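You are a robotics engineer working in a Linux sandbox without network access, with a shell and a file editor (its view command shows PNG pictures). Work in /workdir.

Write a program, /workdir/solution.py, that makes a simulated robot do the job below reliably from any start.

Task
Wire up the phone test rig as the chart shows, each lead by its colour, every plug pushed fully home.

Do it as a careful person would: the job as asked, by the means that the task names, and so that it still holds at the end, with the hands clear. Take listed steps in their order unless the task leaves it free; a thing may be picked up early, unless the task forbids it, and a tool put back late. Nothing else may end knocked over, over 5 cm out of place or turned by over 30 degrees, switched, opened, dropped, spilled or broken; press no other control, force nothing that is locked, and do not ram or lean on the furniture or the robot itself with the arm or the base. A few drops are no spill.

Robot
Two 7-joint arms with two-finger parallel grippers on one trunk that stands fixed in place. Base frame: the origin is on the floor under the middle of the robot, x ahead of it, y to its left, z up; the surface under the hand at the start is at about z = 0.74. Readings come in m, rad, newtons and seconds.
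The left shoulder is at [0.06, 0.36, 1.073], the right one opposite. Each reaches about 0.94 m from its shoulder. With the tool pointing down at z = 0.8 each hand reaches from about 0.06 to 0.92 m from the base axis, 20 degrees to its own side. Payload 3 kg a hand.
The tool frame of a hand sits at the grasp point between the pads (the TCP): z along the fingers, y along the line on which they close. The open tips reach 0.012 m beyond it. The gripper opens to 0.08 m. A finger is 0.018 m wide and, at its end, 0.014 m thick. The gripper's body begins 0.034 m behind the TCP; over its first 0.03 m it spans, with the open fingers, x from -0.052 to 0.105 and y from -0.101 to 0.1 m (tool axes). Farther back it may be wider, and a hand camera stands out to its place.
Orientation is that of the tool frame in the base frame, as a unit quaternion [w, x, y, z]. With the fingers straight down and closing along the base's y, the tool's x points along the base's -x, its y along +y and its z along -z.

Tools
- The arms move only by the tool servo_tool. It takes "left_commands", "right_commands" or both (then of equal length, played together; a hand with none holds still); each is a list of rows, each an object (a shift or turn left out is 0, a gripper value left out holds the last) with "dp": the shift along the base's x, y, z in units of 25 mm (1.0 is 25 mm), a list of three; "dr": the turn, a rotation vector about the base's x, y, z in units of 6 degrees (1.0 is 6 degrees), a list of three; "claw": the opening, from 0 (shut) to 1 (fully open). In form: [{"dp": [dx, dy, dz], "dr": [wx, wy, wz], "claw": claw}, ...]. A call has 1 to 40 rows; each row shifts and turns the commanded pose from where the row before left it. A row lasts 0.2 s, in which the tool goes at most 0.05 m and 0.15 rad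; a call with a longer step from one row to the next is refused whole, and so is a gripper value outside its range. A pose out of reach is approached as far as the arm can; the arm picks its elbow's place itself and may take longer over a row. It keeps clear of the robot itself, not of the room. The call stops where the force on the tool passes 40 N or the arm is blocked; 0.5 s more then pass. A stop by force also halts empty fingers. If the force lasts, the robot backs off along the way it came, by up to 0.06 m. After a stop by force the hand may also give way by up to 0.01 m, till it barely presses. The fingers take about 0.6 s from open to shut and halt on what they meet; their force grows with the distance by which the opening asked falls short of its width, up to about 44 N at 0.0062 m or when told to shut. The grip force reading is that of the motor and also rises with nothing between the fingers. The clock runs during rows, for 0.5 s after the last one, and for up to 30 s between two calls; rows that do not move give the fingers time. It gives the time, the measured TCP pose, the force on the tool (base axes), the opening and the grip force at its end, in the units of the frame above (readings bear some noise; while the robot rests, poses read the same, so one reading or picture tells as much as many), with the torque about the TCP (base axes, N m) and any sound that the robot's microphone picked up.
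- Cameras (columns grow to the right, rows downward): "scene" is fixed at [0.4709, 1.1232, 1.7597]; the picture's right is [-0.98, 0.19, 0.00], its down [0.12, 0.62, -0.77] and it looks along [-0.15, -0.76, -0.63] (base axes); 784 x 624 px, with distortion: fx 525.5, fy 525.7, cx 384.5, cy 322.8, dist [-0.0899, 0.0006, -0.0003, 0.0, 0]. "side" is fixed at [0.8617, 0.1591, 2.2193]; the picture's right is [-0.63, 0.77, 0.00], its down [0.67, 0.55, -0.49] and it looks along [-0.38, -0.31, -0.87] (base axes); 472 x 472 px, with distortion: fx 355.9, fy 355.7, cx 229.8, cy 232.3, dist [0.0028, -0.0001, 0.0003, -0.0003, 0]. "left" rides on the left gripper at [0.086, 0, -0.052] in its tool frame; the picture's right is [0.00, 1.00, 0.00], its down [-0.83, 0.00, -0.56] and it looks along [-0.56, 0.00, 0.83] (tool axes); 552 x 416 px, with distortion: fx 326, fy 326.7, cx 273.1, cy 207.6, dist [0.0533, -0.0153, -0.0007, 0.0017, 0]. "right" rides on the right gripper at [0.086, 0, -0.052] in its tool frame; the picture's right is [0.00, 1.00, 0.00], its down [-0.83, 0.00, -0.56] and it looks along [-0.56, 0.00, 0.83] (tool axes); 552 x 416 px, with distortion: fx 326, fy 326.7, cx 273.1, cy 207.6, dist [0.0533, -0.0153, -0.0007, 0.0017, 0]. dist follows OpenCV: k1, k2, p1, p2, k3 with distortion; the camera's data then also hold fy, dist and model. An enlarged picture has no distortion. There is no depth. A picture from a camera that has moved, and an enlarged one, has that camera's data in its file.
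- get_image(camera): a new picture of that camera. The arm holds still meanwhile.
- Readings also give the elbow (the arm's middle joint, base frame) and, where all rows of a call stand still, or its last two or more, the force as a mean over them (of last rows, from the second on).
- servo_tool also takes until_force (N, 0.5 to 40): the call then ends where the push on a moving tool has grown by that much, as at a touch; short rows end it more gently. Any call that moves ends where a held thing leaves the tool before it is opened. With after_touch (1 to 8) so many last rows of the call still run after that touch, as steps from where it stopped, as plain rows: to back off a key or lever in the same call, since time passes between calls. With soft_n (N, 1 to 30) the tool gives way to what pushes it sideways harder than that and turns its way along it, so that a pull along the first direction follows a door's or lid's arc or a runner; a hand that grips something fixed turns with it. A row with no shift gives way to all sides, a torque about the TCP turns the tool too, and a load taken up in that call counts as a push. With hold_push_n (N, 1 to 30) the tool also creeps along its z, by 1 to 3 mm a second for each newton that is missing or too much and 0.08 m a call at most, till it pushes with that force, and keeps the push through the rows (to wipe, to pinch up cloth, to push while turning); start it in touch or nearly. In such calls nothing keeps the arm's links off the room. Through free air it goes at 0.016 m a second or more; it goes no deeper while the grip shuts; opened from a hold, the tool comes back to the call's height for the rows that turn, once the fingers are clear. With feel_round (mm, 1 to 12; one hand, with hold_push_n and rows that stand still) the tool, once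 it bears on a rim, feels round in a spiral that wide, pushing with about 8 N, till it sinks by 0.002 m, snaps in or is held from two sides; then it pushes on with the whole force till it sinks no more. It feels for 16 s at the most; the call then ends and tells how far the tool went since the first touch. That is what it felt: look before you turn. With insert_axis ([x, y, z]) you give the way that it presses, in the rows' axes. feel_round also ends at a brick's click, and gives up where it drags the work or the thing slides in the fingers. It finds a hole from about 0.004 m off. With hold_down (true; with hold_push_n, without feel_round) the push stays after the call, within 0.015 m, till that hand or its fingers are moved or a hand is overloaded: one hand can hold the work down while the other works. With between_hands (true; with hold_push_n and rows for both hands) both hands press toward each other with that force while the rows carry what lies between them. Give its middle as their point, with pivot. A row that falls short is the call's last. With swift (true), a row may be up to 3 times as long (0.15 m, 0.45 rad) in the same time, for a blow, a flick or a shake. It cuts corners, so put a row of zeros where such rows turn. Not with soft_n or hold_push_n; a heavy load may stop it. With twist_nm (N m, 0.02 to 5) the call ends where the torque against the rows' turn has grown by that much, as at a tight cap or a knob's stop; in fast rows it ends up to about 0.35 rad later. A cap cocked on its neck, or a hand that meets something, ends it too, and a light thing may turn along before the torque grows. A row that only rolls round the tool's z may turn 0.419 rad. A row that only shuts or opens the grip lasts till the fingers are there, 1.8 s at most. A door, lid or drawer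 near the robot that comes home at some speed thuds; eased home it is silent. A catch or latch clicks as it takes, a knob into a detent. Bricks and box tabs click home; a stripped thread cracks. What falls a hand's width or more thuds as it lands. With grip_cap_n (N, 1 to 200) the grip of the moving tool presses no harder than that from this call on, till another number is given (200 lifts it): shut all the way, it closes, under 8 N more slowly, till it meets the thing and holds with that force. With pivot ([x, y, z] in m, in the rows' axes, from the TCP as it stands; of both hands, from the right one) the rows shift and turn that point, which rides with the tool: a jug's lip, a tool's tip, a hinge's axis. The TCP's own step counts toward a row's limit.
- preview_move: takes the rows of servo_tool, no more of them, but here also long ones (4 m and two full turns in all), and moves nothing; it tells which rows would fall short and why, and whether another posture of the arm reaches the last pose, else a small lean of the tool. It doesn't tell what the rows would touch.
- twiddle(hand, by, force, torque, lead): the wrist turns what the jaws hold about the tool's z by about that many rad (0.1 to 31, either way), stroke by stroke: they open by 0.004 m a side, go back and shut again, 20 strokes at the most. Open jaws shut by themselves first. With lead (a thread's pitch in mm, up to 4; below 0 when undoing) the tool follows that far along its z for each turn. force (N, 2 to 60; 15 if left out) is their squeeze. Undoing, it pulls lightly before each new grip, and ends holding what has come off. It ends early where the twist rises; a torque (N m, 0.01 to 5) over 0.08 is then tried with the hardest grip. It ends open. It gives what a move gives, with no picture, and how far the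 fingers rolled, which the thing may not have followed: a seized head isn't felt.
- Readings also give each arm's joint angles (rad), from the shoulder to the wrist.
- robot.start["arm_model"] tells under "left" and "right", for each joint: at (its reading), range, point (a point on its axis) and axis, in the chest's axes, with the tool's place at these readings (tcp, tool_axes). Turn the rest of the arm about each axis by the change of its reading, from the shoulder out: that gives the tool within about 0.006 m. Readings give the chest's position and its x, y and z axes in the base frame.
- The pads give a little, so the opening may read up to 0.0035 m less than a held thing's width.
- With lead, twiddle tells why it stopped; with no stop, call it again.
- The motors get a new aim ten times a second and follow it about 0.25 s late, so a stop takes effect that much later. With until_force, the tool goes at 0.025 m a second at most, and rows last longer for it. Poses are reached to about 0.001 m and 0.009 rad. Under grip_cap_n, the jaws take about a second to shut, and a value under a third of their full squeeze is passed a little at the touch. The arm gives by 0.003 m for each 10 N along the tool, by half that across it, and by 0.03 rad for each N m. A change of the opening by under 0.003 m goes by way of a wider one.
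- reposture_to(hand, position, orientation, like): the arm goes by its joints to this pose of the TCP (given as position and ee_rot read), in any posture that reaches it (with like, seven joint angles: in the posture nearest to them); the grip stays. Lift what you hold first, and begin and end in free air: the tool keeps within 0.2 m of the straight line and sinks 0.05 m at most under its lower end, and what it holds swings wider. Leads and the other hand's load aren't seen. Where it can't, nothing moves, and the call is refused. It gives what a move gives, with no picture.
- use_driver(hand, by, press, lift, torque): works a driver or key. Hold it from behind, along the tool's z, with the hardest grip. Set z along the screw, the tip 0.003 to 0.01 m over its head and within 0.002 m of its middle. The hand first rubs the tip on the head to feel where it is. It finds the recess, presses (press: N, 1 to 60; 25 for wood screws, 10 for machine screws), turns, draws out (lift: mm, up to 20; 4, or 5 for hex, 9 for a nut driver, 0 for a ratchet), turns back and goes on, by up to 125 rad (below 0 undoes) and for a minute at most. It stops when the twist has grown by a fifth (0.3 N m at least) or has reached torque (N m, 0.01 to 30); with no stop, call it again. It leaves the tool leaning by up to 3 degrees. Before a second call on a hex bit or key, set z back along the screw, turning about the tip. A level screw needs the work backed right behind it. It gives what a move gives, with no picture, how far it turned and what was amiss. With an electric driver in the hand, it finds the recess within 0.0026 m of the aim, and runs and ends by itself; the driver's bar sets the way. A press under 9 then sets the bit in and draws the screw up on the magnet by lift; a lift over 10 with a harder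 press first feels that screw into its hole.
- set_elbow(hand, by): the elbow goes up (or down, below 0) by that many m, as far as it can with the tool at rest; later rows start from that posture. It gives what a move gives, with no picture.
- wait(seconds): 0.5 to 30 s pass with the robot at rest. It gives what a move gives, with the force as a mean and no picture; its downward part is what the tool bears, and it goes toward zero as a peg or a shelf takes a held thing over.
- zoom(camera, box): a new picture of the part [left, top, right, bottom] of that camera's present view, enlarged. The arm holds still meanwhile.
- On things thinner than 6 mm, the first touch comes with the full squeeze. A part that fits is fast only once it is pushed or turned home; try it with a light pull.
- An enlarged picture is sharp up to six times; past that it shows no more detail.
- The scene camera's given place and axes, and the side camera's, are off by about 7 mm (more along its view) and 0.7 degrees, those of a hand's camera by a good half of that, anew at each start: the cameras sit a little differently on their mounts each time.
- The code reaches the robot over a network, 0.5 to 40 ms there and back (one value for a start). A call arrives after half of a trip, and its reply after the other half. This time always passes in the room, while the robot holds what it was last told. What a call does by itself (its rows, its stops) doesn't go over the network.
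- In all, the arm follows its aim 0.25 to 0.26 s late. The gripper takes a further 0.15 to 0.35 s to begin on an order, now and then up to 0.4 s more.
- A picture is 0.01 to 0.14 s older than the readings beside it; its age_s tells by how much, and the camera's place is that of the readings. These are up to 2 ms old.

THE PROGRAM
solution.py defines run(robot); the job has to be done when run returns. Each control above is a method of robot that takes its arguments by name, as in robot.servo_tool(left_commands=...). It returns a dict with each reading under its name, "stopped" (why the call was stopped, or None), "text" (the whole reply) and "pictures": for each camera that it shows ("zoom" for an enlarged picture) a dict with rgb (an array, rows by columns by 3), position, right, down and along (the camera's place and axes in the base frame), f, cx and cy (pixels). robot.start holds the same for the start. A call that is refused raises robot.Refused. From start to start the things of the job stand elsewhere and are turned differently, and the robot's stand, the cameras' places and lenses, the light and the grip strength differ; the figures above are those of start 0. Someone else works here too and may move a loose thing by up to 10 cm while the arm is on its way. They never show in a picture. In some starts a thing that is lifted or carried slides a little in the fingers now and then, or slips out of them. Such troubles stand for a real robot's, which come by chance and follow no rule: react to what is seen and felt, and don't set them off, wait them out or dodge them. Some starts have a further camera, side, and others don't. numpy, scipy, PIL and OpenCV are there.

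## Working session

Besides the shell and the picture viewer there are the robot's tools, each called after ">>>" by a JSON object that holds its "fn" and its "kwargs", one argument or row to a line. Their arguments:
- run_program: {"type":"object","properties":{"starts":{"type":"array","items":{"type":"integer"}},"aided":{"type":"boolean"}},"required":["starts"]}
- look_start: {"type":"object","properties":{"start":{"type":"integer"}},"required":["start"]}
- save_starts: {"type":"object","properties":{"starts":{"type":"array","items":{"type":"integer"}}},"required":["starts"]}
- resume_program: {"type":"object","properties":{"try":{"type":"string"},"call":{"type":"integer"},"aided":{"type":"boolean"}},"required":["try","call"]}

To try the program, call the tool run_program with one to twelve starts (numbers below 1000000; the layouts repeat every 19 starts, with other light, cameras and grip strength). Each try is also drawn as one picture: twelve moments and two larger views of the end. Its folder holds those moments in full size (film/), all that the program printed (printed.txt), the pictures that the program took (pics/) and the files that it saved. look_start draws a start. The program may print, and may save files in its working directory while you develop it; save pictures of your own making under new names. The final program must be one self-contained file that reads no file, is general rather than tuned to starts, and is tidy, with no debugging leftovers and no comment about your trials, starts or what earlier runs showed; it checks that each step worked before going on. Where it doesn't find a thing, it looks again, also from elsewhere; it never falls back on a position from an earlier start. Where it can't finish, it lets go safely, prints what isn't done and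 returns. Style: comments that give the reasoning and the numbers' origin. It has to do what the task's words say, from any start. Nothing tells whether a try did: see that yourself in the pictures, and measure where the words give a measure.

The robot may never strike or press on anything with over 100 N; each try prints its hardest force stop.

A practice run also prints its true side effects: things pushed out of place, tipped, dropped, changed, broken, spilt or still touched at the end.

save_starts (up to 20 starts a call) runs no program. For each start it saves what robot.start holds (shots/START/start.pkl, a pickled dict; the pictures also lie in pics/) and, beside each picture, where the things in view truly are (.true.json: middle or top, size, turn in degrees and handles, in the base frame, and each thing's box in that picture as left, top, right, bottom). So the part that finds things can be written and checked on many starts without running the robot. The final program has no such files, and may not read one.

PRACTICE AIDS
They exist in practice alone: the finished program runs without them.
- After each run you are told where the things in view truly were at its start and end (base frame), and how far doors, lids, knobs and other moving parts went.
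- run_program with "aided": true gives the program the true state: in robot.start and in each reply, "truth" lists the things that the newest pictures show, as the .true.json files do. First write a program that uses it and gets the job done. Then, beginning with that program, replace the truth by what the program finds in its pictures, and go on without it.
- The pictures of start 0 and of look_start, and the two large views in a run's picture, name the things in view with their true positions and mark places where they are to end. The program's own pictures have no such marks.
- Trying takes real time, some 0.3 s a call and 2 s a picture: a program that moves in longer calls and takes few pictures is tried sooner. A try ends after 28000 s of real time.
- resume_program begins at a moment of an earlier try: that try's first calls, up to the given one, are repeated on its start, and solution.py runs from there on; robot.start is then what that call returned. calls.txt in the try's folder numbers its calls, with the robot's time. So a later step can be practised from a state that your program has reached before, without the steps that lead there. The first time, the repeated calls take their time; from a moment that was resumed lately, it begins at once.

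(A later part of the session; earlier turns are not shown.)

```bash
cd /workdir && cat src/g_job.py
```

```text
# ---------------------------------------------------------------------------------------------
# The job
# ---------------------------------------------------------------------------------------------

WIRING = {"red": (1, 2), "yellow": (3, 6), "green": (4, 7), "black": (0, 5), "orange": (14, 17),
          "purple": (13, 16), "blue": (8, 11), "pink": (9, 12), "white": (10, 15)}
LOOK_TILT = np.radians(15)          # the camera then looks almost straight down
FAR_BACK = -0.19                    # plugs behind this line need a view of their own
SHOW_X, SHOW_Z = -0.075, 0.065      # where a held plug is measured: just clear of the plugged leads
TRAVEL_Z = 0.09                     # with the TCP this high the hand passes over every case
SNAG_FORCE = 5      # N: well over a lead's weight and stiffness, half of what it takes to seat a plug
PATIENCE = 16       # tries in a row at one lead


class Job:
    def __init__(self, robot):
        self.arms = Arms(robot)
        self.hand = None                # the working hand; the other one watches it
        self.wiring = {colour: [SOCKETS[i] for i in pair] for colour, pair in WIRING.items()}
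        self.plugged = {}               # socket name -> colour
        self.sightings = {}             # colour -> y of its loose plugs when last seen
        self.tries = Counter()          # colour -> tries since one of its plugs went in
        self.stuck = set()              # leads to be moved before they are gripped again
        self.drift = {hand: np.zeros(3) for hand in HANDS}      # sockets as felt, less as seen
        self.dice = np.random.default_rng(0)

    def free_sockets(self, colour):
        return [socket for socket in self.wiring[colour] if socket.name not in self.plugged]

    def used_sockets(self, colour=None):
        return [socket for socket in SOCKETS if socket.name in self.plugged
                and colour in (None, self.plugged[socket.name])]

    # ----- getting about -----

    def watch_pose(self, y):
        """Where the other hand stands, out of the way, to see a plug held at `y` from the side."""
        return looking_at(np.array([SHOW_X, y, SHOW_Z]), 0.31, SIDE[self.hand] * np.pi / 2, *np.radians([15, 10]))

    def travel(self, *path, opening=None, **options):
        """Take the working hand along `path`, with the other one keeping its distance."""
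        stopped = self.arms.move({self.hand: path, OTHER[self.hand]: [self.watch_pose(pose.p[1]) for pose in path]},
                                 openings=None if opening is None else {self.hand: opening}, **options)
        if stopped:
            raise Trouble(f"the {self.hand} hand {stopped}")

    def carry(self, *path):
        self.travel(*path, pace=0.02, until_force=SNAG_FORCE)

    def feel_to(self, *path, pace=0.005):
        """Move the working hand alone till it meets something. Returns whether it did."""
        return bool(self.arms.move({self.hand: path}, pace, until_force=SNAG_FORCE))

    def at_height(self, z):
        tool = self.arms.pose(self.hand)
        return tool.shifted((z - tool.p[2]) * Z)

    def hand_for(self, y):
        return "left" if y + self.arms.frame.p[1] > 0 else "right"

    def wrist_test(self, plug):
        """A test whether the last joint lets the working hand take a heading over `plug`."""
        # From the arm's joint ranges, with the elbow out: the farther inward it reaches, the more.
        limit = np.radians(58) + 1.2 * self.arms.inward(self.hand, [*plug.place, 0])
        return lambda heading: -min(limit, 1.7) <= SIDE[self.hand] * wrist_turn(self.hand, heading) <= np.pi

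    # ----- looking -----

    def overview_pose(self, y, far_back=False):
        x, tilt = (-0.10, 0) if far_back else (-0.05, LOOK_TILT)
        return camera_at(np.array([x, y, 0.26]), camera_ahead(0, tilt))

    def wide_map(self, hand):
        self.arms.tag = 'over'  #DBG
        view = self.arms.look(hand)
        return BenchMap(view, self.arms.pose(hand), self.arms.width(hand), (-0.15, view.pose.p[1]), 0.22, 0.001)

    def overview(self, y, near, far_back=False):
        """A map of the bench round `y`, by the hand that can work between there and `near`."""
        y = np.clip(y, -0.9, 0.03)
        self.hand = self.hand_for((2 * y + near) / 3)
        self.travel(self.overview_pose(y, far_back), opening=FULL_OPENING)
        self.arms.mind_elbows()
        return self.wide_map(self.hand)

    def close_map(self, place, reach=0.065, level=PLUG_LEVEL):
        """A map from straight above, so that raised cables show where they really are."""
        # Nearer to the robot than 0.44 m the arm cannot bring the camera.
        x = np.clip(place[0], 0.44 - self.arms.frame.p[0], -0.028)
        self.travel(camera_at(np.array([x, place[1], 0.165 + level]), camera_ahead(0, LOOK_TILT)), opening=FULL_OPENING)
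        self.arms.tag = 'close %.4f %.4f %.4f %.4f' % (*place, reach, level)  #DBG
        view = self.arms.look(self.hand, [*place, level], 1.4)
        return BenchMap(view, self.arms.pose(self.hand), self.arms.width(self.hand), place, reach, 0.0005, level)

    def as_seen(self, socket, bench):
        """Where a seated plug shows on a map of the bench."""
        eye, middle = bench.eye, socket.place - BODY_LENGTH / 2 * X - PLUG_LEVEL * Z
        return Plug((eye + (middle - eye) * eye[2] / (eye[2] - middle[2]))[:2], 0, socket.kind, 1)

    def loose_plugs(self, bench, colour):
        free = self.free_sockets(colour)
        # Any seated plug casts a shadow that may pass for black.
        seated = [self.as_seen(socket, bench) for socket in self.used_sockets(None if colour == "black" else colour)]
        return [plug for plug in bench.plugs(colour, sorted({socket.kind for socket in free}))
                if plug.place[0] < -0.005 and not any(overlap(plug, other) for other in seated)][:len(free)]

    def survey(self):
        """Note where each lead lies. Returns them in the order in which they bury each other least."""
        maps = []
        for stops in ((-0.02, -0.5), (-0.26, -0.74)):
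            self.arms.move({hand: [self.overview_pose(y)] for hand, y in zip(HANDS, stops)})
            maps += [self.wide_map(hand) for hand in HANDS]
        harm = Counter()        # (a, b) -> harm of doing a before b
        for colour in self.wiring:
            bench, plugs = max(((bench, self.loose_plugs(bench, colour)) for bench in maps),
                               key=lambda found: sum(plug.score for plug in found[1]))
            if plugs:
                self.sightings[colour] = plugs[0].place[1]
                harm.update({(colour, other): 1.5 for other in bench.lying_on(colour, plugs)})
                harm.update({(other, colour): sum(covers(hanging_loop(sockets), plug) for plug in plugs)
                             for other, sockets in self.wiring.items()})
        order, waiting = [], list(self.wiring)
        while waiting:
            order.append(min(waiting, key=lambda a: sum(1.5 * harm[a, b] - harm[b, a] for b in waiting if b != a)))
            waiting.remove(order[-1])
        log('SURVEY', {c: round(float(y), 3) for c, y in self.sightings.items()}, order, 'harm', round(sum(harm[a, b] for i, a in enumerate(order) for b in order[i + 1:]), 1), 'was', round(sum(harm[a, b] for i, a in enumerate(list(WIRING)) for b in list(WIRING)[i + 1:]), 1))  #DBG
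        return order

    def find(self, colour):
        """A map centred on this lead, and its loose plugs; none if they are hidden."""
        home = np.mean([socket.place[1] for socket in self.free_sockets(colour)])
        start = self.sightings.get(colour, home)
        # A plugged lead cannot be far, but a loose one may be anywhere.
        shifts = (0, 0.2, -0.2) if self.used_sockets(colour) else (0, 0.2, -0.2, 0.4, -0.4, 0.6, -0.6)
        seen = []
        for y, far_back in product([start + shift for shift in shifts if -1.0 < start + shift < 0.15], (False, True)):
            bench = self.overview(y, home, far_back)
            plugs = self.loose_plugs(bench, colour)
            seen += plugs
            # A poor match is taken at first; if that leads nowhere, a better one is looked for.
            if plugs and plugs[0].score > (0.3 if self.tries[colour] < 3 else 0.5):
                break
        if seen:
            x, y = max(seen, key=lambda plug: plug.score).place
            self.sightings[colour] = y
            if not plugs or abs(y - bench.eye[1]) > 0.08 or far_back != (x < FAR_BACK):
                bench = self.overview(y, home, x < FAR_BACK)
                plugs = self.loose_plugs(bench, colour)
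        return bench, plugs

    def clutter(self, colour, bench, plug, cable):
        # From a socket the cable hangs for about 13 cm before it lies on the bench.
        hanging = [bench.cable(colour, self.as_seen(socket, bench), 0.13) for socket in self.used_sockets(colour)]
        return bench.clutter(colour, plug, cable, hanging)

    # ----- gripping and letting go -----

    def grip_at(self, tool, opening, shut=0.0, pace=0.005):
        """Come straight down to `tool` and shut the fingers, unless they land high on something."""
        arms, hover = self.arms, tool.shifted(0.04 * Z)
        self.travel(tool.shifted(max(0.045, TRAVEL_Z - tool.p[2]) * Z), opening=opening)
        arms.move({self.hand: [hover]}, 0.02)
        arms.settle(self.hand, hover)
        if self.feel_to(tool.shifted(0.006 * Z)) or self.feel_to(tool, pace=pace) or arms.force(self.hand)[2] > 2:
            short = arms.pose(self.hand).p[2] - tool.p[2]
            if short > 0.006:       # more than a cable's thickness
                raise Trouble(f"the fingers landed on something {short:.3f} m too high")
            arms.move({self.hand: [arms.pose(self.hand).shifted(0.0005 * Z)]})
        arms.set_fingers(self.hand, shut)

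    def let_go(self):
        """Open the fingers a little and rise to travel height, with no cable caught on them."""
        arms = self.arms
        if arms.width(self.hand) < 0.02:
            arms.set_fingers(self.hand, arms.width(self.hand) + 0.008)
        for sway in (-0.012, 0.01, -0.04):
            if arms.pose(self.hand).p[2] > TRAVEL_Z - 0.005 or not self.feel_to(self.at_height(TRAVEL_Z).shifted(sway * X)):
                return
            log('NOTE caught while rising')  #DBG
            self.feel_to(arms.pose(self.hand).shifted(-0.015 * Z))

    def lay_down(self, tool):
        """Lay what is held down at this tool pose, or as near to it as its cable allows."""
        here = self.arms.pose(self.hand)
        if here.p[0] > SHOW_X and here.p[2] > 0.025:
            self.feel_to(here.shifted((SHOW_X - here.p[0]) * X))
        height = max(self.arms.pose(self.hand).p[2], 0.06 * (np.linalg.norm((here.p - tool.p)[:2]) > 0.04))
        try:
            self.carry(self.at_height(height), tool.shifted((height - tool.p[2]) * Z))
        except Trouble:
            pass        # then it is laid down here
        self.feel_to(self.at_height(tool.p[2] + 0.003))

    # ----- pulling a plug into the clear -----

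    def pull_clear(self, colour, bench, plug, cable):
        """Draw a plug out from under other leads, or away from the cases, by its cable."""
        used = self.used_sockets(colour)
        spread = self.tries[colour] - 1         # the longer it takes, the more ways are tried
        pull = plan_pull(cable, bench, self.clutter(colour, bench, plug, cable), obstacles(self.used_sockets()),
                         self.wrist_test(plug), used[0].place if used else None, lambda n: spread * self.dice.random(n))
        if pull is None:
            raise Trouble(f"the {colour} cable cannot be reached")
        log('PULL', colour, pull.cost, pull.start.p, np.degrees(wrap(pull.start.heading)), pull.end.p, np.degrees(wrap(pull.end.heading)), 'spot', *pull.spot)  #DBG
        # The cable's middle is only 2 mm up, so the fingers go down till they touch the bench.
        # Shut to half its thickness they hold it well and do not wedge on it.
        self.grip_at(pull.start.shifted(-0.002 * Z), PINCH_OPENING, shut=0.0012, pace=0.002)
        log('PINCH', self.arms.width(self.hand), self.arms.pose(self.hand).p[2] - pull.start.p[2])  #DBG
        if self.arms.width(self.hand) < 0.002:
            raise Trouble(f"the fingers missed the {colour} cable")
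        self.stuck.discard(colour)
        self.sightings[colour] = pull.spot[1]
        try:
            self.carry(pull.start.shifted(0.01 * Z), pull.end.shifted(0.01 * Z))
        finally:
            self.feel_to(self.at_height(pull.end.p[2] + 0.003))
        self.let_go()

    def dig_out(self, colour):
        """Follow a lead from its plugged end to where it disappears, and pull on that end."""
        if not self.used_sockets(colour):
            raise Trouble(f"no {colour} plug was seen")
        socket = self.used_sockets(colour)[0]
        y = socket.place[1]
        for _ in range(2):      # the second look is from between the two ends
            bench = self.overview(y, socket.place[1])
            cable = bench.cable(colour, self.as_seen(socket, bench), CABLE_LENGTH + 0.05)[::-1] + (0, 0, np.pi)
            y = (socket.place[1] + cable[0, 1]) / 2
        self.pull_clear(colour, bench, Plug(cable[0, :2], cable[0, 2] + np.pi, socket.kind, 0), cable)

    # ----- plugging in -----

    def holds(self, kind):
        # The pads give, so the opening reads about 0.7 mm less than the plug's width.
        return abs(self.arms.width(self.hand) + 0.0007 - KINDS[kind].width) < 0.0017

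    def insertion_pose(self, socket, held):
        """The tool with its plug home, or None; if the hand needs the room, the plug may slope a little."""
        home = Pose(socket.place + self.drift[self.hand] * (0, 1, 1))
        boxes = obstacles([other for other in self.used_sockets() if other is not socket])
        for slope in np.radians([0, -3, 3, -6, 6]):
            tool = home @ Pose(r=turned(slope * Y)) @ Pose(-BODY_LENGTH / 2 * X) @ held.inverse()
            if tool.r[0, 2] < np.sin(np.radians(42)) and clearance(tool, KINDS[socket.kind].width, boxes) > 0.0005:
                return tool
        return None

    def push_home(self, socket, held, force, feel):
        """Push till the plug sinks no more. Returns whether it snapped in, and how far it is off."""
        arms = self.arms
        heard = len(arms.sounds)
        arms.servo({self.hand: [{}] * 3}, hold_push_n=force, feel_round=feel, insert_axis=list(arms.frame.r[:, 0]))
        off = (arms.pose(self.hand) @ held).apply(BODY_LENGTH / 2 * X) - socket.place
        log('INSERT', socket.name, self.hand, force, 'off', (off * 1e3).round(1), 'drift', (self.drift[self.hand] * 1e3).round(1), arms.sounds[heard:], arms.reading['time'])  #DBG
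        return "snap" in arms.sounds[heard:], off

    def seat(self, colour, socket, held):
        """Measure the plug in the fingers, feel it into its socket and push it home."""
        arms, hand = self.arms, self.hand
        for _ in range(3):
            self.carry(Pose([SHOW_X, socket.place[1], SHOW_Z]) @ held.inverse())
            arms.tag = 'side %s %s %s' % (colour, socket.kind, ' '.join('%.5f' % v for v in np.r_[held.p, Rotation.from_matrix(held.r).as_rotvec()]))  #DBG
            view = arms.look(OTHER[hand], (arms.pose(hand) @ held).p, 3)
            old = held  #DBG
            held, quality = measure_hold(view, arms.pose(hand), held, socket.kind, colour)
            log('HOLD', quality, ((old.inverse() @ held).p * 1e3).round(1), np.degrees(old.turn_to(held)[1]), arms.width(hand))  #DBG
            home = self.insertion_pose(socket, held)
            if quality < 0.1 or not self.holds(socket.kind) or home is None:
                raise Trouble(f"the {colour} plug sits badly in the fingers")
            before = home.shifted(-(KINDS[socket.kind].tip + 0.003) * X)
            if self.feel_to(before.shifted(-0.008 * X), before):
                raise Trouble(f"the {colour} plug caught before {socket.name}")
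            arms.settle(hand, before)
            # The catch takes about 10 N; a plug that went in a little askew needs more.
            snapped, off = self.push_home(socket, held, 18, 4)
            if not snapped and off[0] > 0.002 - KINDS[socket.kind].tip:
                snapped, off = self.push_home(socket, held, 28, 1)
            if snapped:
                self.drift[hand] += 0.4 * np.clip(off - self.drift[hand], -0.002, 0.002)
                self.plugged[socket.name] = colour
                return
            arms.move({hand: [arms.pose(hand).shifted(-0.025 * X)]}, 0.005)
        raise Trouble(f"the {colour} plug did not snap into {socket.name}")

    def before_socket(self, socket, held):
        """The tool pose that lays the held plug on the bench, facing its socket."""
        return lying(Plug((-0.12, socket.place[1]), 0, socket.kind, 1)) @ held.inverse()

    def plug_in(self, colour, plug, socket, grip, covered):
        """Take `plug` to `socket`; `covered` says that a cable lies over its front."""
        arms = self.arms
        self.stuck.add(colour)
        self.grip_at(grip.tool, grip.opening)
        # The width in the fingers tells the two ends of a USB lead apart better than the picture.
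        fitting = [s for s in [socket] + self.free_sockets(colour) if self.holds(s.kind)]
        if not fitting:
            raise Trouble(f"the fingers closed to {arms.width(self.hand):.4f} m on the {colour} plug")
        socket, tool = fitting[0], arms.pose(self.hand)
        held = tool.inverse() @ lying(plug._replace(heading=grip.facing, kind=socket.kind))
        held.p[1] = 0
        rest = tool.shifted([*(-(0.032 if covered else 0.008) * toward(plug.heading)), 0])
        # On a long way the lead is lifted higher, so that it does not sweep the others along.
        height = np.interp(abs(socket.place[1] - plug.place[1]) + 0.05 * abs(wrap(grip.facing)), (0.05, 0.15), (0.07, 0.10))
        try:
            self.carry(rest.shifted(0.006 * Z), rest.shifted(height * Z),
                       Pose([SHOW_X, socket.place[1], height]) @ held.inverse())
            rest = self.before_socket(socket, held)
            if self.insertion_pose(socket, held):
                self.seat(colour, socket, held)
                self.tries[colour] = 0
            else:       # this grip has no room at a tall case, but now the plug can be taken afresh
                self.lay_down(rest)
                self.sightings[colour] = socket.place[1]
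            self.stuck.discard(colour)
        except Trouble:
            if arms.width(self.hand) > 0.0015:
                self.lay_down(rest)
            else:
                self.stuck.discard(colour)
            self.sightings[colour] = arms.pose(self.hand).p[1]
            raise
        self.let_go()

    # ----- choosing what to do -----

    def grip_for(self, colour, bench, plug):
        clutter = self.clutter(colour, bench, plug, bench.cable(colour, plug, 0.05))
        grip = plan_grip(plug, bench, clutter, obstacles(self.used_sockets()), self.wrist_test(plug))
        front = placed([*plug.place, plug.heading], patch((0.008, 0.032), (0, 0.003)))
        return grip, bench.at(clutter, front)[..., 0].mean() > 0.06

    def choose(self, colour, bench, plugs):
        """The plug to take next and its socket."""
        options = []
        for plug in plugs:
            grip, _ = self.grip_for(colour, bench, plug)
            for socket in (socket for socket in self.free_sockets(colour) if socket.kind == plug.kind):
                # A short way leaves the second plug where it is, unless the cable then hangs over it.
                cable = np.linspace((-0.05, socket.place[1]), plug.place - 0.15 * toward(plug.heading), 30)
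                options.append((min(grip.cost if grip else 15, 15) + 30 * abs(plug.place[1] - socket.place[1])
                                + sum(4 * covers(cable, other) for other in plugs if other is not plug)
                                - 8 * plug.score + (self.tries[colour] - 1) * self.dice.random(), plug, socket))
        return min(options, key=lambda option: option[0])[1:]

    def advance(self, colour):
        """Take one step with this lead: plug one end in, or else move it to where it can be gripped."""
        bench, plugs = self.find(colour)
        log('FOUND', colour, [(round(p.score, 2), p.place.round(3).tolist(), round(np.degrees(p.heading)), p.kind) for p in plugs])  #DBG
        if not plugs:
            return self.dig_out(colour)
        plug, socket = self.choose(colour, bench, plugs)
        if others := [other.place[1] for other in plugs if other is not plug]:
            self.sightings[colour] = others[0]
        close = self.close_map(plug.place)
        same = [other for other in close.plugs(colour, [plug.kind]) if np.linalg.norm(other.place - plug.place) < 0.02]
        if same:
            plug = same[0]
            grip, covered = self.grip_for(colour, close, plug)
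            log('CLOSE', colour, plug.score, plug.place, np.degrees(plug.heading), socket.name, 'grip', grip and (round(float(grip.cost), 1), round(float(grip.opening), 4), round(np.degrees(grip.tool.heading)), round(np.degrees(np.arccos(-grip.tool.r[2, 2])))), covered)  #DBG
            # Now and then a stuck plug is simply gripped again, in case its cable is no help.
            if grip and grip.cost < 4 + self.tries[colour] and (colour not in self.stuck or self.tries[colour] % 4 == 3):
                return self.plug_in(colour, plug, socket, grip, covered)
        elif self.tries[colour] % 2:
            raise Trouble(f"the {colour} plug was not there on a closer look")
        return self.pull_clear(colour, bench, plug, bench.cable(colour, plug, 0.31))

    def wire(self, queue):
        """Plug these leads in, in this order as far as they allow it."""
        while queue := [colour for colour in queue if self.free_sockets(colour) and self.tries[colour] < PATIENCE]:
            if self.arms.reading['time'] > 1500: break  #DBG
            colour = queue[0]
            self.tries[colour] += 1
            log('=====', colour, self.tries[colour], self.arms.reading['time'])  #DBG
            try:
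                self.advance(colour)
            except Trouble as trouble:
                log('TROUBLE', trouble)  #DBG
                self.let_go()
            if self.tries[colour] % 4 == 0 and self.tries[colour]:
                queue.append(queue.pop(0))      # the others may make way for it

    # ----- checking -----

    def press(self, socket, afresh):
        """Grip a seated plug and push it home once more; if `afresh`, draw it out and seat it anew."""
        arms, colour = self.arms, self.plugged[socket.name]
        log('=====', 'redo' if afresh else 'press', socket.name.replace(' ', '_'), arms.reading['time'])  #DBG
        self.hand = self.hand_for(socket.place[1])
        held = grip_pose((-0.002, 0), 0, np.radians(20)).inverse() @ lying(Plug((0, 0), 0, socket.kind, 1))
        try:
            self.grip_at(self.insertion_pose(socket, held).shifted(-0.002 * X), KINDS[socket.kind].width + 0.011)
            if not self.holds(socket.kind):
                if arms.width(self.hand) < 0.006:
                    del self.plugged[socket.name]
                raise Trouble(f"the fingers closed to {arms.width(self.hand):.4f} m at {socket.name}")
            if afresh:
                del self.plugged[socket.name]
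                arms.move({self.hand: [arms.pose(self.hand).shifted(-0.025 * X)]}, 0.005)
                self.seat(colour, socket, held)
            else:
                self.push_home(socket, held, 18, 1)
        except Trouble as trouble:
            log('TROUBLE', trouble)  #DBG
            if socket.name not in self.plugged:
                self.sightings[colour] = socket.place[1]
                if self.holds(socket.kind):
                    self.lay_down(self.before_socket(socket, held))
        self.let_go()

    def inspect(self):
        """Look at the plugs from above, three sockets at a time. Returns those that are not home."""
        faulty = []
        for first in range(0, len(SOCKETS), 3):
            middle = np.mean([SOCKETS[first + i].place[1] for i in (0, 2)])
            self.hand = self.hand_for(middle)
            panel = self.close_map((-0.028, middle), 0.075, SOCKET_Z)
            for socket in (socket for socket in SOCKETS[first:first + 3] if socket.name in self.plugged):
                home = np.array([-BODY_LENGTH / 2, socket.place[1], 0])
                fit, quality = search(panel.outline_scorer(socket.kind, self.plugged[socket.name]),
                                      trials_round(home - 0.008 * X, (0.012, 0.003, 0.18), (25, 7, 7)), (0.001, 0.001, 0.03))
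                log('CHECK', socket.name, self.plugged[socket.name], round(quality, 2), ((fit - home) * (1e3, 1e3, 57.3)).round(1))  #DBG
                # The camera places a seated plug to about 1 mm and 2 degrees; a loose one sags and skews.
                if quality < 0.08 or (np.abs(fit - home) > (0.003, 0.0028, 0.08)).any():
                    faulty.append(socket)
        return faulty

    def work(self):
        self.arms.find_rig()
        self.arms.move({"right": [looking_at(np.array([0.25, -0.5, 0.15]), 0.45, *np.radians([0, 25, 8]))]})  #DBG
        self.arms.tag = 'chart'  #DBG
        self.arms.look("right")  #DBG
        self.arms.look("right", np.array([0.27, -0.5, 0.18]), 1.8)  #DBG
        self.wire(self.survey())
        self.inspect()  #DBG
        for socket in self.used_sockets():
            self.press(socket, False)
        for _ in range(3):
            self.wire(list(self.wiring))
            faulty = self.inspect()
            if not faulty:
                break
            for socket in faulty:
                self.press(socket, True)
        for y in (-0.7, -0.4, -0.1):  #DBG
            self.overview(y, y)  #DBG
        print(len(self.plugged), "plugged; faulty", [socket.name for socket in faulty])


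def run(robot):
    Job(robot).work()
```

```bash
cd /workdir && cat src/a_model.py src/c_arms.py
```

```text
"""Wire up the phone test rig as its chart shows.

The two hand cameras are first calibrated on the rig's own sockets. Then, plug by plug: one hand
finds the plug from above and picks it up, the other hand's camera measures from the side how it
sits in the fingers, and the plug is felt into its socket until it snaps home.

Places are in the bench frame (metres): the origin lies on the bench under the leftmost socket, x
points into the instruments, y to the left and z up. Loose plugs therefore have x < 0.
"""
from collections import Counter, namedtuple
from itertools import product

import cv2
import numpy as np
from scipy.optimize import least_squares
from scipy.spatial.transform import Rotation
import pickle  #DBG
LOG = []  #DBG
def log(*a):  #DBG
    if not LOG: LOG.append(open('log.txt', 'w'))  #DBG
    print(*[np.round(v, 4).tolist() if isinstance(v, (np.ndarray, float)) else v for v in a], file=LOG[0], flush=True)  #DBG

# ---------------------------------------------------------------------------------------------
# The equipment. Sizes are the parts' own, measured in calibrated close-up pictures.
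# ---------------------------------------------------------------------------------------------

BENCH_Z = 0.74          # the bench top in the base frame, as the robot's data sheet gives it
SOCKET_PITCH = 0.038
SOCKET_Z = 0.036
BOX_MARGIN = 0.025      # a case reaches this far beyond its outer sockets
BOX_DEPTH = 0.15

# Name, height, distance from the previous socket to its first one, and its sockets.
INSTRUMENTS = [
    ("SUPPLY", 0.102, 0.0, [("-", "banana"), ("+", "banana")]),
    ("METER", 0.093, 0.073, [("A", "banana"), ("COM", "banana"), ("V", "banana")]),
    ("FIXTURE", 0.070, 0.072, [("GND", "banana"), ("BATT", "banana"), ("TEST", "banana"),
                               ("UART", "uart"), ("AUDIO", "audio"), ("USB", "usb-c")]),
    ("PROGRAMMER", 0.070, 0.068, [("UART", "uart"), ("AUDIO", "audio"), ("USB", "usb-c"),
                                  ("12V", "barrel")]),
    ("HUB", 0.070, 0.065, [("1", "usb-a"), ("2", "usb-a"), ("12V", "barrel")]),
]

# Width and height of the moulded body, length of the metal tip, and the half sizes of the inner
# outline printed round the socket (one number for a circle).
Kind = namedtuple("Kind", "width height tip outline")
KINDS = {
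    "banana": Kind(0.011, 0.011, 0.016, (0.0029,)),
    "audio": Kind(0.010, 0.010, 0.014, (0.0027,)),
    "barrel": Kind(0.011, 0.011, 0.0095, (0.0037,)),
    "uart": Kind(0.015, 0.012, 0.013, (0.0068, 0.005)),
    "usb-c": Kind(0.012, 0.007, 0.0065, (0.0052, 0.0024)),
    "usb-a": Kind(0.016, 0.008, 0.010, (0.007, 0.0032)),
}
BODY_LENGTH = 0.028     # of every plug
BOOT_LENGTH = 0.009     # the tapered strain relief behind the body
CABLE_LENGTH = 0.40

# Hue (degrees) and saturation of the coloured leads once the grey bench is balanced to neutral.
HUES = {"pink": (337, 0.40), "red": (2, 0.62), "orange": (23, 0.70), "yellow": (45, 0.70),
        "green": (132, 0.52), "blue": (220, 0.65), "purple": (268, 0.48)}
COLOURS = list(HUES) + ["black", "white"]

Socket = namedtuple("Socket", "name kind place")


def lay_out_rig():
    """The sockets from left to right, and each instrument's case as (low corner, high corner)."""
    sockets, cases, y = [], {}, 0.0
    for box, height, gap, ports in INSTRUMENTS:
        first = y - gap
        for i, (label, kind) in enumerate(ports):
            y = first - i * SOCKET_PITCH
            sockets.append(Socket(f"{box} {label}", kind, np.array([0.0, y, SOCKET_Z])))
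        cases[box] = (np.array([0.0, y - BOX_MARGIN, 0.0]),
                      np.array([BOX_DEPTH, first + BOX_MARGIN, height]))
    return sockets, cases


SOCKETS, CASES = lay_out_rig()
X, Y, Z = np.eye(3)


class Trouble(Exception):
    """A step did not work; the message says what was seen or felt."""


# ---------------------------------------------------------------------------------------------
# Poses
# ---------------------------------------------------------------------------------------------

class Pose:
    """A rigid placement: position p and rotation matrix r."""

    def __init__(self, p=(0, 0, 0), r=np.eye(3)):
        self.p, self.r = np.array(p, float), np.array(r, float)

    def __matmul__(self, other):
        return Pose(self.apply(other.p), self.r @ other.r)

    def apply(self, points):
        return np.asarray(points) @ self.r.T + self.p

    def inverse(self):
        return Pose(-self.r.T @ self.p, self.r.T)

    def shifted(self, by):
        return Pose(self.p + by, self.r)

    def turn_to(self, other):
        return Rotation.from_matrix(other.r @ self.r.T).as_rotvec()

    def toward(self, other, share):
        return Pose(self.p + share * (other.p - self.p), turned(share * self.turn_to(other)) @ self.r)

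    @property
    def heading(self):
        return np.arctan2(self.r[1, 0], self.r[0, 0])


def turned(rotation_vector):
    return Rotation.from_rotvec(rotation_vector).as_matrix()


def unit(v):
    return v / np.linalg.norm(v, axis=-1, keepdims=True)


def wrap(angle):
    return (angle + np.pi) % (2 * np.pi) - np.pi


def camera_behind(heading, tilt):
    """Fingers down but for `tilt` toward `heading`; the camera trails and looks that way."""
    return turned(heading * Z) @ turned(-tilt * Y) @ np.diag([-1.0, 1.0, -1.0])


def camera_ahead(heading, tilt):
    """The same with the hand turned round, so that the tilt lifts the camera over the cases."""
    return camera_behind(heading + np.pi, -tilt)


def ramp(value, low, high):
    return np.clip((value - low) / (high - low), 0, 1)


# ---------------------------------------------------------------------------------------------
# The arms and their cameras
# ---------------------------------------------------------------------------------------------

HANDS = ("left", "right")
SIDE = {"left": 1, "right": -1}
OTHER = {"left": "right", "right": "left"}
CAMERA_PLACE = np.array([0.086, 0.0, -0.052])   # in the tool frame, from the data sheet
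CAMERA_LEAN = np.radians(34)                    # of its line of sight toward the fingers
FULL_OPENING = 0.08
SHOULDERS = {"left": np.array([0.06, 0.36]), "right": np.array([0.06, -0.36])}      # in the base frame


def camera_at(place, rotation):
    """The tool pose that puts the hand's camera at `place`."""
    return Pose(place - rotation @ CAMERA_PLACE, rotation)


def looking_at(target, distance, heading, dip, lift=0.0):
    """A camera-behind pose that sees `target` from `dip` above it, `lift` off the picture's middle."""
    sight = turned(heading * Z) @ turned(dip * Y) @ X
    return camera_at(target - distance * sight,
                     camera_behind(heading, np.pi / 2 - dip - CAMERA_LEAN - lift))


def wrist_turn(hand, heading):
    """A heading as the hand's last joint counts it: the wrist cannot turn past about 110 degrees inward."""
    middle = SIDE[hand] * np.radians(70)
    return middle + wrap(heading - middle)


def waypoints(hand, start, end, shares):
    """Poses along the straight way between two, with the heading changing the way the wrist can."""
    headings = np.interp(shares, (0, 1), [wrist_turn(hand, pose.heading) for pose in (start, end)])
    start, end = (Pose(pose.p, turned(-pose.heading * Z) @ pose.r) for pose in (start, end))
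    poses = [start.toward(end, share) for share in shares]
    return [Pose(pose.p, turned(heading * Z) @ pose.r) for pose, heading in zip(poses, headings)]


def steps_between(poses):
    return [(b.p - a.p, a.turn_to(b)) for a, b in zip(poses, poses[1:])]


class Arms:
    """Moves both hands and takes their pictures, all in the bench frame."""

    def __init__(self, robot):
        self.robot, self.reading = robot, robot.start
        self.frame = Pose()
        self.mount_errors = {hand: Pose() for hand in HANDS}
        self.casts = {hand: np.ones(3) for hand in HANDS}
        # Rows are relative to the pose last commanded, so that is kept (in the base frame).
        self.aims = {hand: self.pose(hand) for hand in HANDS}
        self.sounds = []

    def pose(self, hand):
        w, x, y, z = self.reading[hand + "_ee_rot"]
        rotation = Rotation.from_quat([x, y, z, w]).as_matrix()
        return self.frame.inverse() @ Pose(self.reading[hand + "_position"], rotation)

    def width(self, hand):
        return self.reading[hand + "_width"]

    def force(self, hand):
        return np.array(self.reading[hand + "_contact_force"]) @ self.frame.r

    def listen(self, reply):
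        self.sounds += str(reply.get("heard") or "").replace(",", " ").split()

    def servo(self, rows, **options):
        """Play rows for one or both hands. Returns why the robot stopped early, or None."""
        count = max(map(len, rows.values()))
        for first in range(0, count, 40):
            self.reading = self.robot.servo_tool(
                **{hand + "_commands": (own + [{}] * count)[:count][first:first + 40]
                   for hand, own in rows.items()}, **options)
            self.listen(self.reading)
            self.calls += 1  #DBG
            for hand in rows: log('   .', self.calls, self.reading['time'], hand[0], self.pose(hand).p, 'e', ((self.frame @ self.pose(hand)).p - self.aims[hand].p).round(4) * 1e3, 'F', self.force(hand).round(1), 'w', self.width(hand), 'q', np.round(self.reading[hand + '_joint angles'], 1), self.reading.get('heard') or '', (self.reading['stopped'] or '')[:150])  #DBG
            if self.reading["stopped"] or "hold_push_n" in options:
                self.aims.update({hand: self.frame @ self.pose(hand) for hand in rows})
                return self.reading["stopped"]
        return None
    calls, frame_known, tag = 0, None, ''  #DBG

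    def move(self, paths, pace=0.045, openings=None, **options):
        """Take the named hands through their lists of poses in step, at most `pace` m a row."""
        rows = {hand: [] for hand in paths}
        for hand in paths:
            # About half of the servo's error outlasts a move; that half is made up for in the next.
            self.aims[hand] = self.aims[hand].toward(self.frame @ self.pose(hand), 0.5)
        for poses in zip(*paths.values()):
            legs = {hand: (hand, self.aims[hand], self.frame @ pose) for hand, pose in zip(paths, poses)}
            # The servo allows 0.05 m and 0.15 rad a row.
            needed = max(10 * max(np.linalg.norm(shift) / pace, np.linalg.norm(turn) / 0.14) for leg in legs.values()
                         for shift, turn in steps_between(waypoints(*leg, np.linspace(0, 1, 11))))
            middles = np.arange(int(needed) + 3) + 0.5
            speeds = np.minimum(2, np.minimum(middles, middles[::-1]))      # ease in and out
            for hand, leg in legs.items():
                rows[hand] += [{"dp": list(shift / 0.025), "dr": list(np.degrees(turn) / 6)} for shift, turn
                               in steps_between(waypoints(*leg, np.r_[0, speeds.cumsum() / speeds.sum()]))]
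                self.aims[hand] = leg[2]
        for hand, opening in (openings or {}).items():
            rows[hand][0]["claw"] = opening / FULL_OPENING
        return self.servo(rows, **options)

    def settle(self, hand, pose):
        """Correct a pose till it is as good as the servo makes it."""
        for _ in range(3):
            if np.linalg.norm(self.pose(hand).p - pose.p) < 0.0008:
                break
            self.move({hand: [pose]})
        if np.linalg.norm(self.pose(hand).p - pose.p) > 0.003 or np.linalg.norm(self.pose(hand).turn_to(pose)) > 0.06:
            raise Trouble(f"the {hand} hand cannot reach the pose")

    def inward(self, hand, place):
        """The angle by which the arm swings toward the robot's middle to reach `place`."""
        x, y = self.frame.apply(place)[:2] - SHOULDERS[hand]
        return -SIDE[hand] * np.arctan2(y, x)

    def mind_elbows(self):
        """Keep the elbows swung out by about 45 degrees; both hands must be in free air.

        With an elbow straight up, work this near the robot takes the shoulder and the wrist
        through their dead points (joints 2 and 6 at zero), and the arm twists round.
        """
        for hand in HANDS:
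            pose, joints = self.frame @ self.pose(hand), self.reading[hand + "_joint angles"]
            inward = self.inward(hand, self.pose(hand).p)
            outward = np.array([np.sin(inward), SIDE[hand] * np.cos(inward)])
            swing = (self.reading[hand + "_elbow"][:2] - SHOULDERS[hand]) @ outward
            if not (0.10 < swing < 0.27 and min(joints[1], joints[5]) > 0.1):
                last = SIDE[hand] * wrist_turn(hand, pose.heading) + inward - 2.3
                try:
                    self.reading = self.robot.reposture_to(
                        hand=hand, position=self.reading[hand + "_position"], orientation=self.reading[hand + "_ee_rot"],
                        like=[inward - 1.4, 0.8, 1.4, 2.4, -1.2, 0.8, last])
                except self.robot.Refused:
                    log('NOTE refused')  #DBG
                    continue        # the servo manages in most postures
                self.aims[hand] = self.frame @ self.pose(hand)
                log('ELBOW', hand, swing, np.round(joints, 1), np.round(self.reading[hand + "_joint angles"], 1), self.reading['time'])  #DBG

    def set_fingers(self, hand, opening):
        # The gripper begins up to 0.75 s late and needs up to 0.6 s.
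        self.servo({hand: [{"claw": opening / FULL_OPENING}, {}, {}]})

    def picture(self, hand, box=None):
        self.calls += 1  #DBG
        if self.frame_known is None: log('SHOT')  #DBG
        reply = self.robot.zoom(camera=hand, box=box) if box else self.robot.get_image(camera=hand)
        self.listen(reply)
        if reply.get("heard"): log('NOTE heard in picture', reply["heard"])  #DBG
        return reply["pictures"]["zoom" if box else hand]

    def camera_pose(self, hand, picture):
        return self.frame.inverse() @ stated_camera_pose(picture) @ self.mount_errors[hand]

    def look(self, hand, target=None, zoom=1):
        """A view from the hand's camera: the whole picture, or the part round `target` enlarged."""
        box = None
        if target is not None:
            whole = View(self.robot.start["pictures"][hand], self.pose(hand) @ self.mounts[hand])
            size = np.array(whole.rgb.shape[1::-1])
            corner = np.clip(whole.project(target) - size / zoom / 2, 0, size - size / zoom)
            box = [int(v) for v in (*corner, *(corner + size / zoom))]
        picture = self.picture(hand, box)
        view = View(picture, self.camera_pose(hand, picture), self.casts[hand])
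        view.name = '%03d_%s' % (self.calls, hand if box is None else 'zoom')  #DBG
        log('VIEW', view.name, hand, np.r_[view.pose.p, Rotation.from_matrix(view.pose.r).as_rotvec(), self.casts[hand]].round(6).tolist(), np.r_[self.pose(OTHER[hand]).p, Rotation.from_matrix(self.pose(OTHER[hand]).r).as_rotvec(), self.pose(hand).p, Rotation.from_matrix(self.pose(hand).r).as_rotvec()].round(6).tolist(), self.tag)  #DBG
        return view

    def find_rig(self):
        """Find the instruments, then calibrate both cameras on their sockets."""
        pictures = self.robot.start["pictures"]
        stated = {hand: self.pose(hand).inverse() @ stated_camera_pose(pictures[hand]) for hand in HANDS}
        self.frame = rough_rig_place([View(pictures[hand], stated_camera_pose(pictures[hand]),
                                           colour_cast(pictures[hand])) for hand in HANDS])
        self.mind_elbows()
        # Far, near, steep and slanting views keep the twelve mounting errors apart.
        shots = {hand: [] for hand in HANDS}
        for distance, *angles in ((0.36, 0, 35, 0), (0.22, 32, 37, 0), (0.20, 0, 55, 10),
                                  (0.21, 0, 33, 0), (0.22, -32, 37, 0)):
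            self.move({hand: [looking_at([0, y, SOCKET_Z], distance, *np.radians(angles))]
                       for hand, y in zip(HANDS, (-0.13, -0.62))})
            for hand in HANDS:
                shots[hand].append(self.picture(hand))
        self.frame, self.mount_errors, miss = calibrate(shots, self.frame)
        self.frame_known = True  #DBG
        log('FRAME', self.frame.p, self.frame.heading, miss * 1e3)  #DBG
        self.mounts = {hand: stated[hand] @ self.mount_errors[hand] for hand in HANDS}
        self.casts = {hand: np.median([colour_cast(p) for p in shots[hand]], 0) for hand in HANDS}
```

```bash
cd /workdir && cat src/e_grip.py && cat lg.py sh.py kin.py
```

```text
# ---------------------------------------------------------------------------------------------
# Where the hand fits
# ---------------------------------------------------------------------------------------------

def prism(outline, half_width):
    """Points, 6 mm apart, on a part with this outline in the tool's x-z plane."""
    sides = [np.linspace(a, b, int(np.hypot(*np.subtract(a, b)) / 0.006) + 2)
             for a, b in zip(outline, outline[1:])]
    across = np.linspace(-half_width, half_width, int(half_width / 0.003) + 2)
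    return np.array([(x, y, z) for x, z in np.vstack(sides) for y in across])


HAND_SHAPE = np.vstack([
    prism([(-0.021, -0.1), (-0.021, -0.034), (0.021, -0.034), (0.021, -0.1)], 0.103),   # body
    prism([(-0.052, -0.081), (-0.052, -0.043), (-0.029, -0.043)], 0.016),               # box on its back
    prism([(0.021, -0.082), (0.072, -0.063), (0.095, -0.048), (0.108, -0.069)], 0.016)])  # camera


def hand_shape(opening):
    """Points on the hand in its own frame; the fingers thicken to 27 mm toward the body."""
    finger = np.array([(x, opening / 2 + share * np.interp(-z, (0.01, 0.03), (FINGER_THICKNESS, 0.027)), z)
                       for x in (-FINGER_HALF_WIDTH, 0, FINGER_HALF_WIDTH) for share in (0, 0.5, 1)
                       for z in np.linspace(-0.034, FINGER_REACH, 9)])
    return np.vstack([HAND_SHAPE, finger, finger * (1, -1, 1)])


def obstacles(plugged):
    """Boxes round all that is rigid: the cases, the fixture's clamp and the plugs in sockets."""
    low, high = CASES["FIXTURE"]
    boxes = [*CASES.values(), (low + (0.04, 0.03, 0), high + (0, -0.03, 0.013))]
    for socket in plugged:
        half = np.array([0, KINDS[socket.kind].width, KINDS[socket.kind].height]) / 2
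        boxes.append((socket.place - half - (BODY_LENGTH + BOOT_LENGTH) * X, socket.place + half))
    return np.array(boxes)


def clearance(tool, opening, boxes):
    points = tool.apply(hand_shape(opening))[:, None]
    return np.maximum(boxes[:, 0] - points, points - boxes[:, 1]).max(-1).min()


def grip_pose(place, heading, tilt, gap=0.001):
    """The tool with its fingertips centred on `place` and their lowest edge `gap` over the bench."""
    rotation = camera_ahead(heading, tilt)
    tips = np.array([*place, gap + FINGER_HALF_WIDTH * abs(np.sin(tilt))])
    return Pose(tips - FINGER_REACH * rotation[:, 2], rotation)


def lying(plug):
    """The pose of a plug that lies flat: x along it toward the tip, z up."""
    return Pose([*plug.place, KINDS[plug.kind].height / 2], turned(plug.heading * Z))


def fitting_pose(place, heading, opening, boxes, tilts):
    """The grip pose at the first of these tilts (degrees) with room to come down to it, or None."""
    for tilt in np.radians(tilts):
        tool = grip_pose(place, heading, tilt)
        if all(clearance(tool.shifted(rise * Z), opening, boxes) > 0.0025 for rise in (0, 0.015, 0.03)):
            return tool
    return None


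def crowding(bench, clutter, spots, opening, margin=0.0, at_edge=0.05):
    """How much is in the way of the fingers at these (x, y, heading) spots.

    A cable that comes between the fingers is caught there and counts about 10; one under a
    finger's outer edge counts `at_edge` times that. A finger cannot get past another plug.
    """
    reach = opening / 2 + FINGER_THICKNESS + 0.001
    points = patch((-0.011 - margin, 0.011 + margin), (0, reach + margin), 0.001 + margin / 10)
    weights = np.interp(np.abs(points[:, 1]), (opening / 2 + margin, reach + margin), (1, at_edge))
    things, bodies = np.moveaxis(bench.at(clutter, placed(spots, points)), -1, 0)
    return (things * weights + 2.5 * bodies).mean(1) * 130


Grip = namedtuple("Grip", "cost tool opening facing")       # facing: the plug's heading once gripped


def plan_grip(plug, bench, clutter, boxes, can_turn_to):
    """The best way to take a plug by its body, or None. `can_turn_to` tests a hand heading."""
    options = []
    for skew, back, room, turn in product(np.radians([0, 10, -10, 20, -20, 32, -32]),
                                          (0.002, -0.002, 0.006, 0.010), (0.0045, 0.0025), (0, np.pi)):
        facing, place = plug.heading + skew, plug.place - back * toward(plug.heading)
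        # The hand is turned round only where the wrist cannot follow the plug.
        if can_turn_to(facing + turn) and not (turn and can_turn_to(facing)):
            # The closing pads turn a skewed plug straight, if they have room for its corners.
            opening = KINDS[plug.kind].width + 2 * room + 0.02 * abs(np.sin(skew))
            cost = (crowding(bench, clutter, [*place, facing], opening)[0]
                    + 4 * abs(skew) + 150 * abs(back - 0.002) + 250 * (0.0045 - room) + 0.5 * turn)
            options.append((cost, place, facing, opening, turn))
    for cost, place, facing, opening, turn in sorted(options, key=lambda option: option[0]):
        # A tilt of 20 degrees carries the camera over the tallest case with some to spare. Far
        # back on the bench it would fold the arm too tightly.
        tilts = (0,) if turn else (10,) if place[0] < -0.23 else (20, 28, 35)
        if tool := fitting_pose(place, facing + turn, opening, boxes, tilts):
            return Grip(cost, tool, opening, facing)
    return None


PINCH_OPENING = 0.013
PULLS = np.array(list(product(np.radians(np.arange(-100, 101, 20)), np.arange(0.03, 0.15, 0.012))))
Pull = namedtuple("Pull", "cost start end spot")


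def plan_pull(cable, bench, clutter, boxes, can_turn_to, anchor, dice):
    """Where to pinch a cable, and where to draw it to, so that its plug trails into the clear.

    `anchor` is where the lead's other end is plugged in, if it is. `dice(n)` gives random costs.
    """
    def pinch_pose(place, heading):
        return fitting_pose(place, heading, PINCH_OPENING, boxes, (0, 15, 25, 35))

    options, (bends, lengths) = [], PULLS.T
    for i in range(6, min(len(cable) - 1, 50)):     # from just behind the boot to 30 cm from the plug
        place, away = cable[i, :2], cable[i - 1:i + 2, 2].mean()
        # The fingers must reach the bench, so any cable under them spoils the pinch, even this one.
        own = np.delete(cable, np.s_[i - 4:i + 5], 0)[:, :2]
        fouled = (np.abs(offsets_from(Plug(place, away, None, 0), own)) < (0.012, 0.024)).all(1).any()
        ends = place + lengths[:, None] * toward(away + bends)
        # The cable first runs half straight; then the plug trails after the hand.
        trail = (i * TRACE_STEP + np.linalg.norm(place - cable[0, :2])) / 2
        distances, facings = np.hypot(*(cable[0, :2] - ends).T), np.arctan2(*(cable[0, :2] - ends).T[::-1])
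        spots = ends + np.minimum(distances, trail)[:, None] * toward(facings)
        room = -spots[:, 0] - 0.07 - 0.05 * np.abs(np.sin(facings))        # for the hand before the cases
        # Once let go the cable springs and swings the plug aside, so the spot gets a wide margin.
        costs = (1.5 * crowding(bench, clutter, [*place, away], PINCH_OPENING, 0.0015, 1)[0] + 10 * fouled
                 + crowding(bench, clutter, np.column_stack([spots, facings]), 0.02, 0.01)
                 + 0.1 * i + np.abs(bends) + 12 * lengths + facings ** 2 + dice(1) + dice(len(PULLS))
                 + 300 * np.maximum(0, [-room, -0.2 - spots[:, 0]]).sum(0) + 6 * ramp(trail - distances, -0.025, 0))
        possible = (BENCH_EDGE[0] + 0.04 < ends[:, 0]) & (ends[:, 0] < -0.07) & (ends[:, 1] < BENCH_EDGE[1] - 0.04)
        if anchor is not None:
            possible &= np.linalg.norm(ends - anchor[:2], axis=1) < CABLE_LENGTH + 0.045 - i * TRACE_STEP
        options += [(costs[k], place, away, ends[k], bends[k], spots[k]) for k in np.argsort(costs) if possible[k]][:5]
    for cost, place, away, end, bend, spot in sorted(options, key=lambda option: option[0]):
        # The hand may face either way along the cable, and turns with it as far as it can.
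        for heading in filter(can_turn_to, sorted(wrap(away + np.array([0, np.pi])), key=abs)):
            last = next(filter(can_turn_to, heading + bend * np.linspace(1, 0, 6)))
            if (start := pinch_pose(place, heading)) and (finish := pinch_pose(end, last)):
                return Pull(cost, start, finish, spot)
    return None


def hanging_loop(sockets):
    """Where a lead comes to lie with both its plugs in: about a parabola out from their boots."""
    left, right = (socket.place[1] for socket in sockets)
    depth = np.sqrt(max((0.45 * CABLE_LENGTH) ** 2 - (left - right) ** 2 / 4, 0))
    return np.column_stack([-BODY_LENGTH - BOOT_LENGTH - depth * (1 - np.linspace(-1, 1, 80) ** 2),
                            np.linspace(left, right, 80)])


def covers(line, plug):
    """0..1: how surely a cable that is to lie along `line` will be in the way of gripping `plug`."""
    return ramp(-np.linalg.norm(line - plug.place, axis=1).min(), -0.03, -0.012)
import sys,re
# lg.py run_start t0 t1 [all]: log lines of the working hand between two times
L=open('runs/%s/log.txt'%sys.argv[1]).read().splitlines(); t=0; prev=None
for i,l in enumerate(L):
    w=l.split()
    if l.startswith('   .'): t=float(w[2])
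    if not float(sys.argv[2])<=t<=float(sys.argv[3]): continue
    if l.startswith('   .'):
        if prev==w[1] and len(sys.argv)<5: continue
        prev=w[1]
        l=re.sub(r'stopped in row (\d+) \((\w)\w+ hand\): ',r'STOP\1\2 ',l); l=l.replace('the force on the tool changed by as much as was asked; the commanded pose now lies on the hand','touch')
        if len(sys.argv)<5: l=re.sub(r'q \[.*?\]','',l)
        print(l[5:].replace(', ',' ')[:170])
    elif l.startswith('VIEW'): print('VIEW',w[1],l.split(']')[-1][:30])
    else: print(l.replace(', ',' ')[:170])
from off import *
# sh.py run_start:t[:t...] ... : the last overview (or close map with c) before each time, with the logged plans drawn
ims=[]
for spec in sys.argv[1:]:
  run,*ts=spec.split(':')
  L=open(f'runs/{run}/log.txt').read().splitlines()
  V=views(run); idx=[i for i,l in enumerate(L) if l.startswith('VIEW')]
  T=[];t=0
  for l in L:
      if l.startswith('   .'): t=float(l.split()[2])
      T.append(t)
  for tt in ts:
    kind='close' if tt.endswith('c') else 'side' if tt.endswith('s') else 'over'; tt=float(tt.rstrip('cs'))
    c=[(i,v) for i,v in zip(idx,V) if v.tag.startswith(kind)]
    i,l=([x for x in c if T[x[0]]>=tt] or c[-1:])[0]
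    v=l.get()
    if kind=='side':
        im=cv2.resize(u8(v.rgb*1.15),(400,300),interpolation=cv2.INTER_AREA)
    else:
        cy=v.pose.p[1]; s=0.001; x0=0.02; 
        if kind=='close': cen=np.array(l.tag.split()[1:3],float); s=0.0004; x0=cen[0]+0.06; cy=cen[1]
        im=u8(v.sample(v.rgb,grid([x0,cy+200*s,0.005],-s*X,-s*Y,300,400),cv2.BORDER_CONSTANT)*1.15)
        px=lambda p:(int((cy-p[1])/s+200),int((x0-p[0])/s))
        for j in range(i+1,len(L)):
            if L[j].startswith('====='): break
            if L[j].startswith('PULL'):
                a,b=[json.loads(x) for x in re.findall(r'\[.*?\]',L[j])]
                cv2.arrowedLine(im,px(a),px(b),(255,0,255),1,tipLength=.1); cv2.circle(im,px(a),4,(255,0,255),1)
            if L[j].startswith('CLOSE'):
                cv2.circle(im,px(json.loads(re.findall(r'\[.*?\]',L[j])[0])),3,(0,255,255),1)
    cv2.putText(im,'%s t%d'%(run[4:],T[i]),(2,296),0,.45,(255,255,0),1); ims.append(im)
save('v/a.png',tile(ims,min(4,len(ims))))
from off import *
import pickle
AM=pickle.load(open('/workdir/shots/0/start.pkl','rb'))['arm_model']
def fk(hand,q):
    m=AM[hand]; T=Pose([0,0,1.0729]); pts=[]
    for a,p,ax,qi in zip(m['at'],m['point'],m['axis'],q):
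        pts.append(T.apply(p))
        R=turned(unit(np.array(ax))*(qi-a)); T=T@Pose(np.array(p)-R@np.array(p),R)
    return T@Pose(m['tcp'],np.array(m['tool_axes']).T),np.array(pts)
def swivel(hand,q):
    T,p=fk(hand,q); s,e,w=p[0],p[3],p[5]; a=unit(w-s); up=unit(Z-a*a[2]); out=np.cross(up,a)*SIDE[hand]
    return np.degrees(np.arctan2((e-s)@out,(e-s)@up))
def ik(hand,T,sw,q0=(0,.5,.5,2.2,-.8,.6,-2.2)):
    def r(q):
        F,_=fk(hand,q); return np.r_[(F.p-T.p)*5,F.turn_to(T),np.radians(swivel(hand,q)-sw)]
    rg=np.array(AM[hand]['range']); f=least_squares(r,q0,bounds=(rg[:,0],rg[:,1]))
    return f.x,f.cost
if __name__=='__main__':
    for run in ('010_start3','010_start2'):
      S={'l':[],'r':[]}
      for l in open(f'runs/{run}/log.txt'):
        if l.startswith('   .'):
            w=l.split(); a=[json.loads(x) for x in re.findall(r'\[.*?\]',l)[:4]]
            if float(w[2])<440: S[w[3]].append((float(w[2]),a[0],a[3],swivel('left' if w[3]=='l' else 'right',a[3])))
      for t,p,q,s in S['r'][::max(1,len(S['r'])//28)]: print(run,round(t),np.round(p,2),q,round(s))
```

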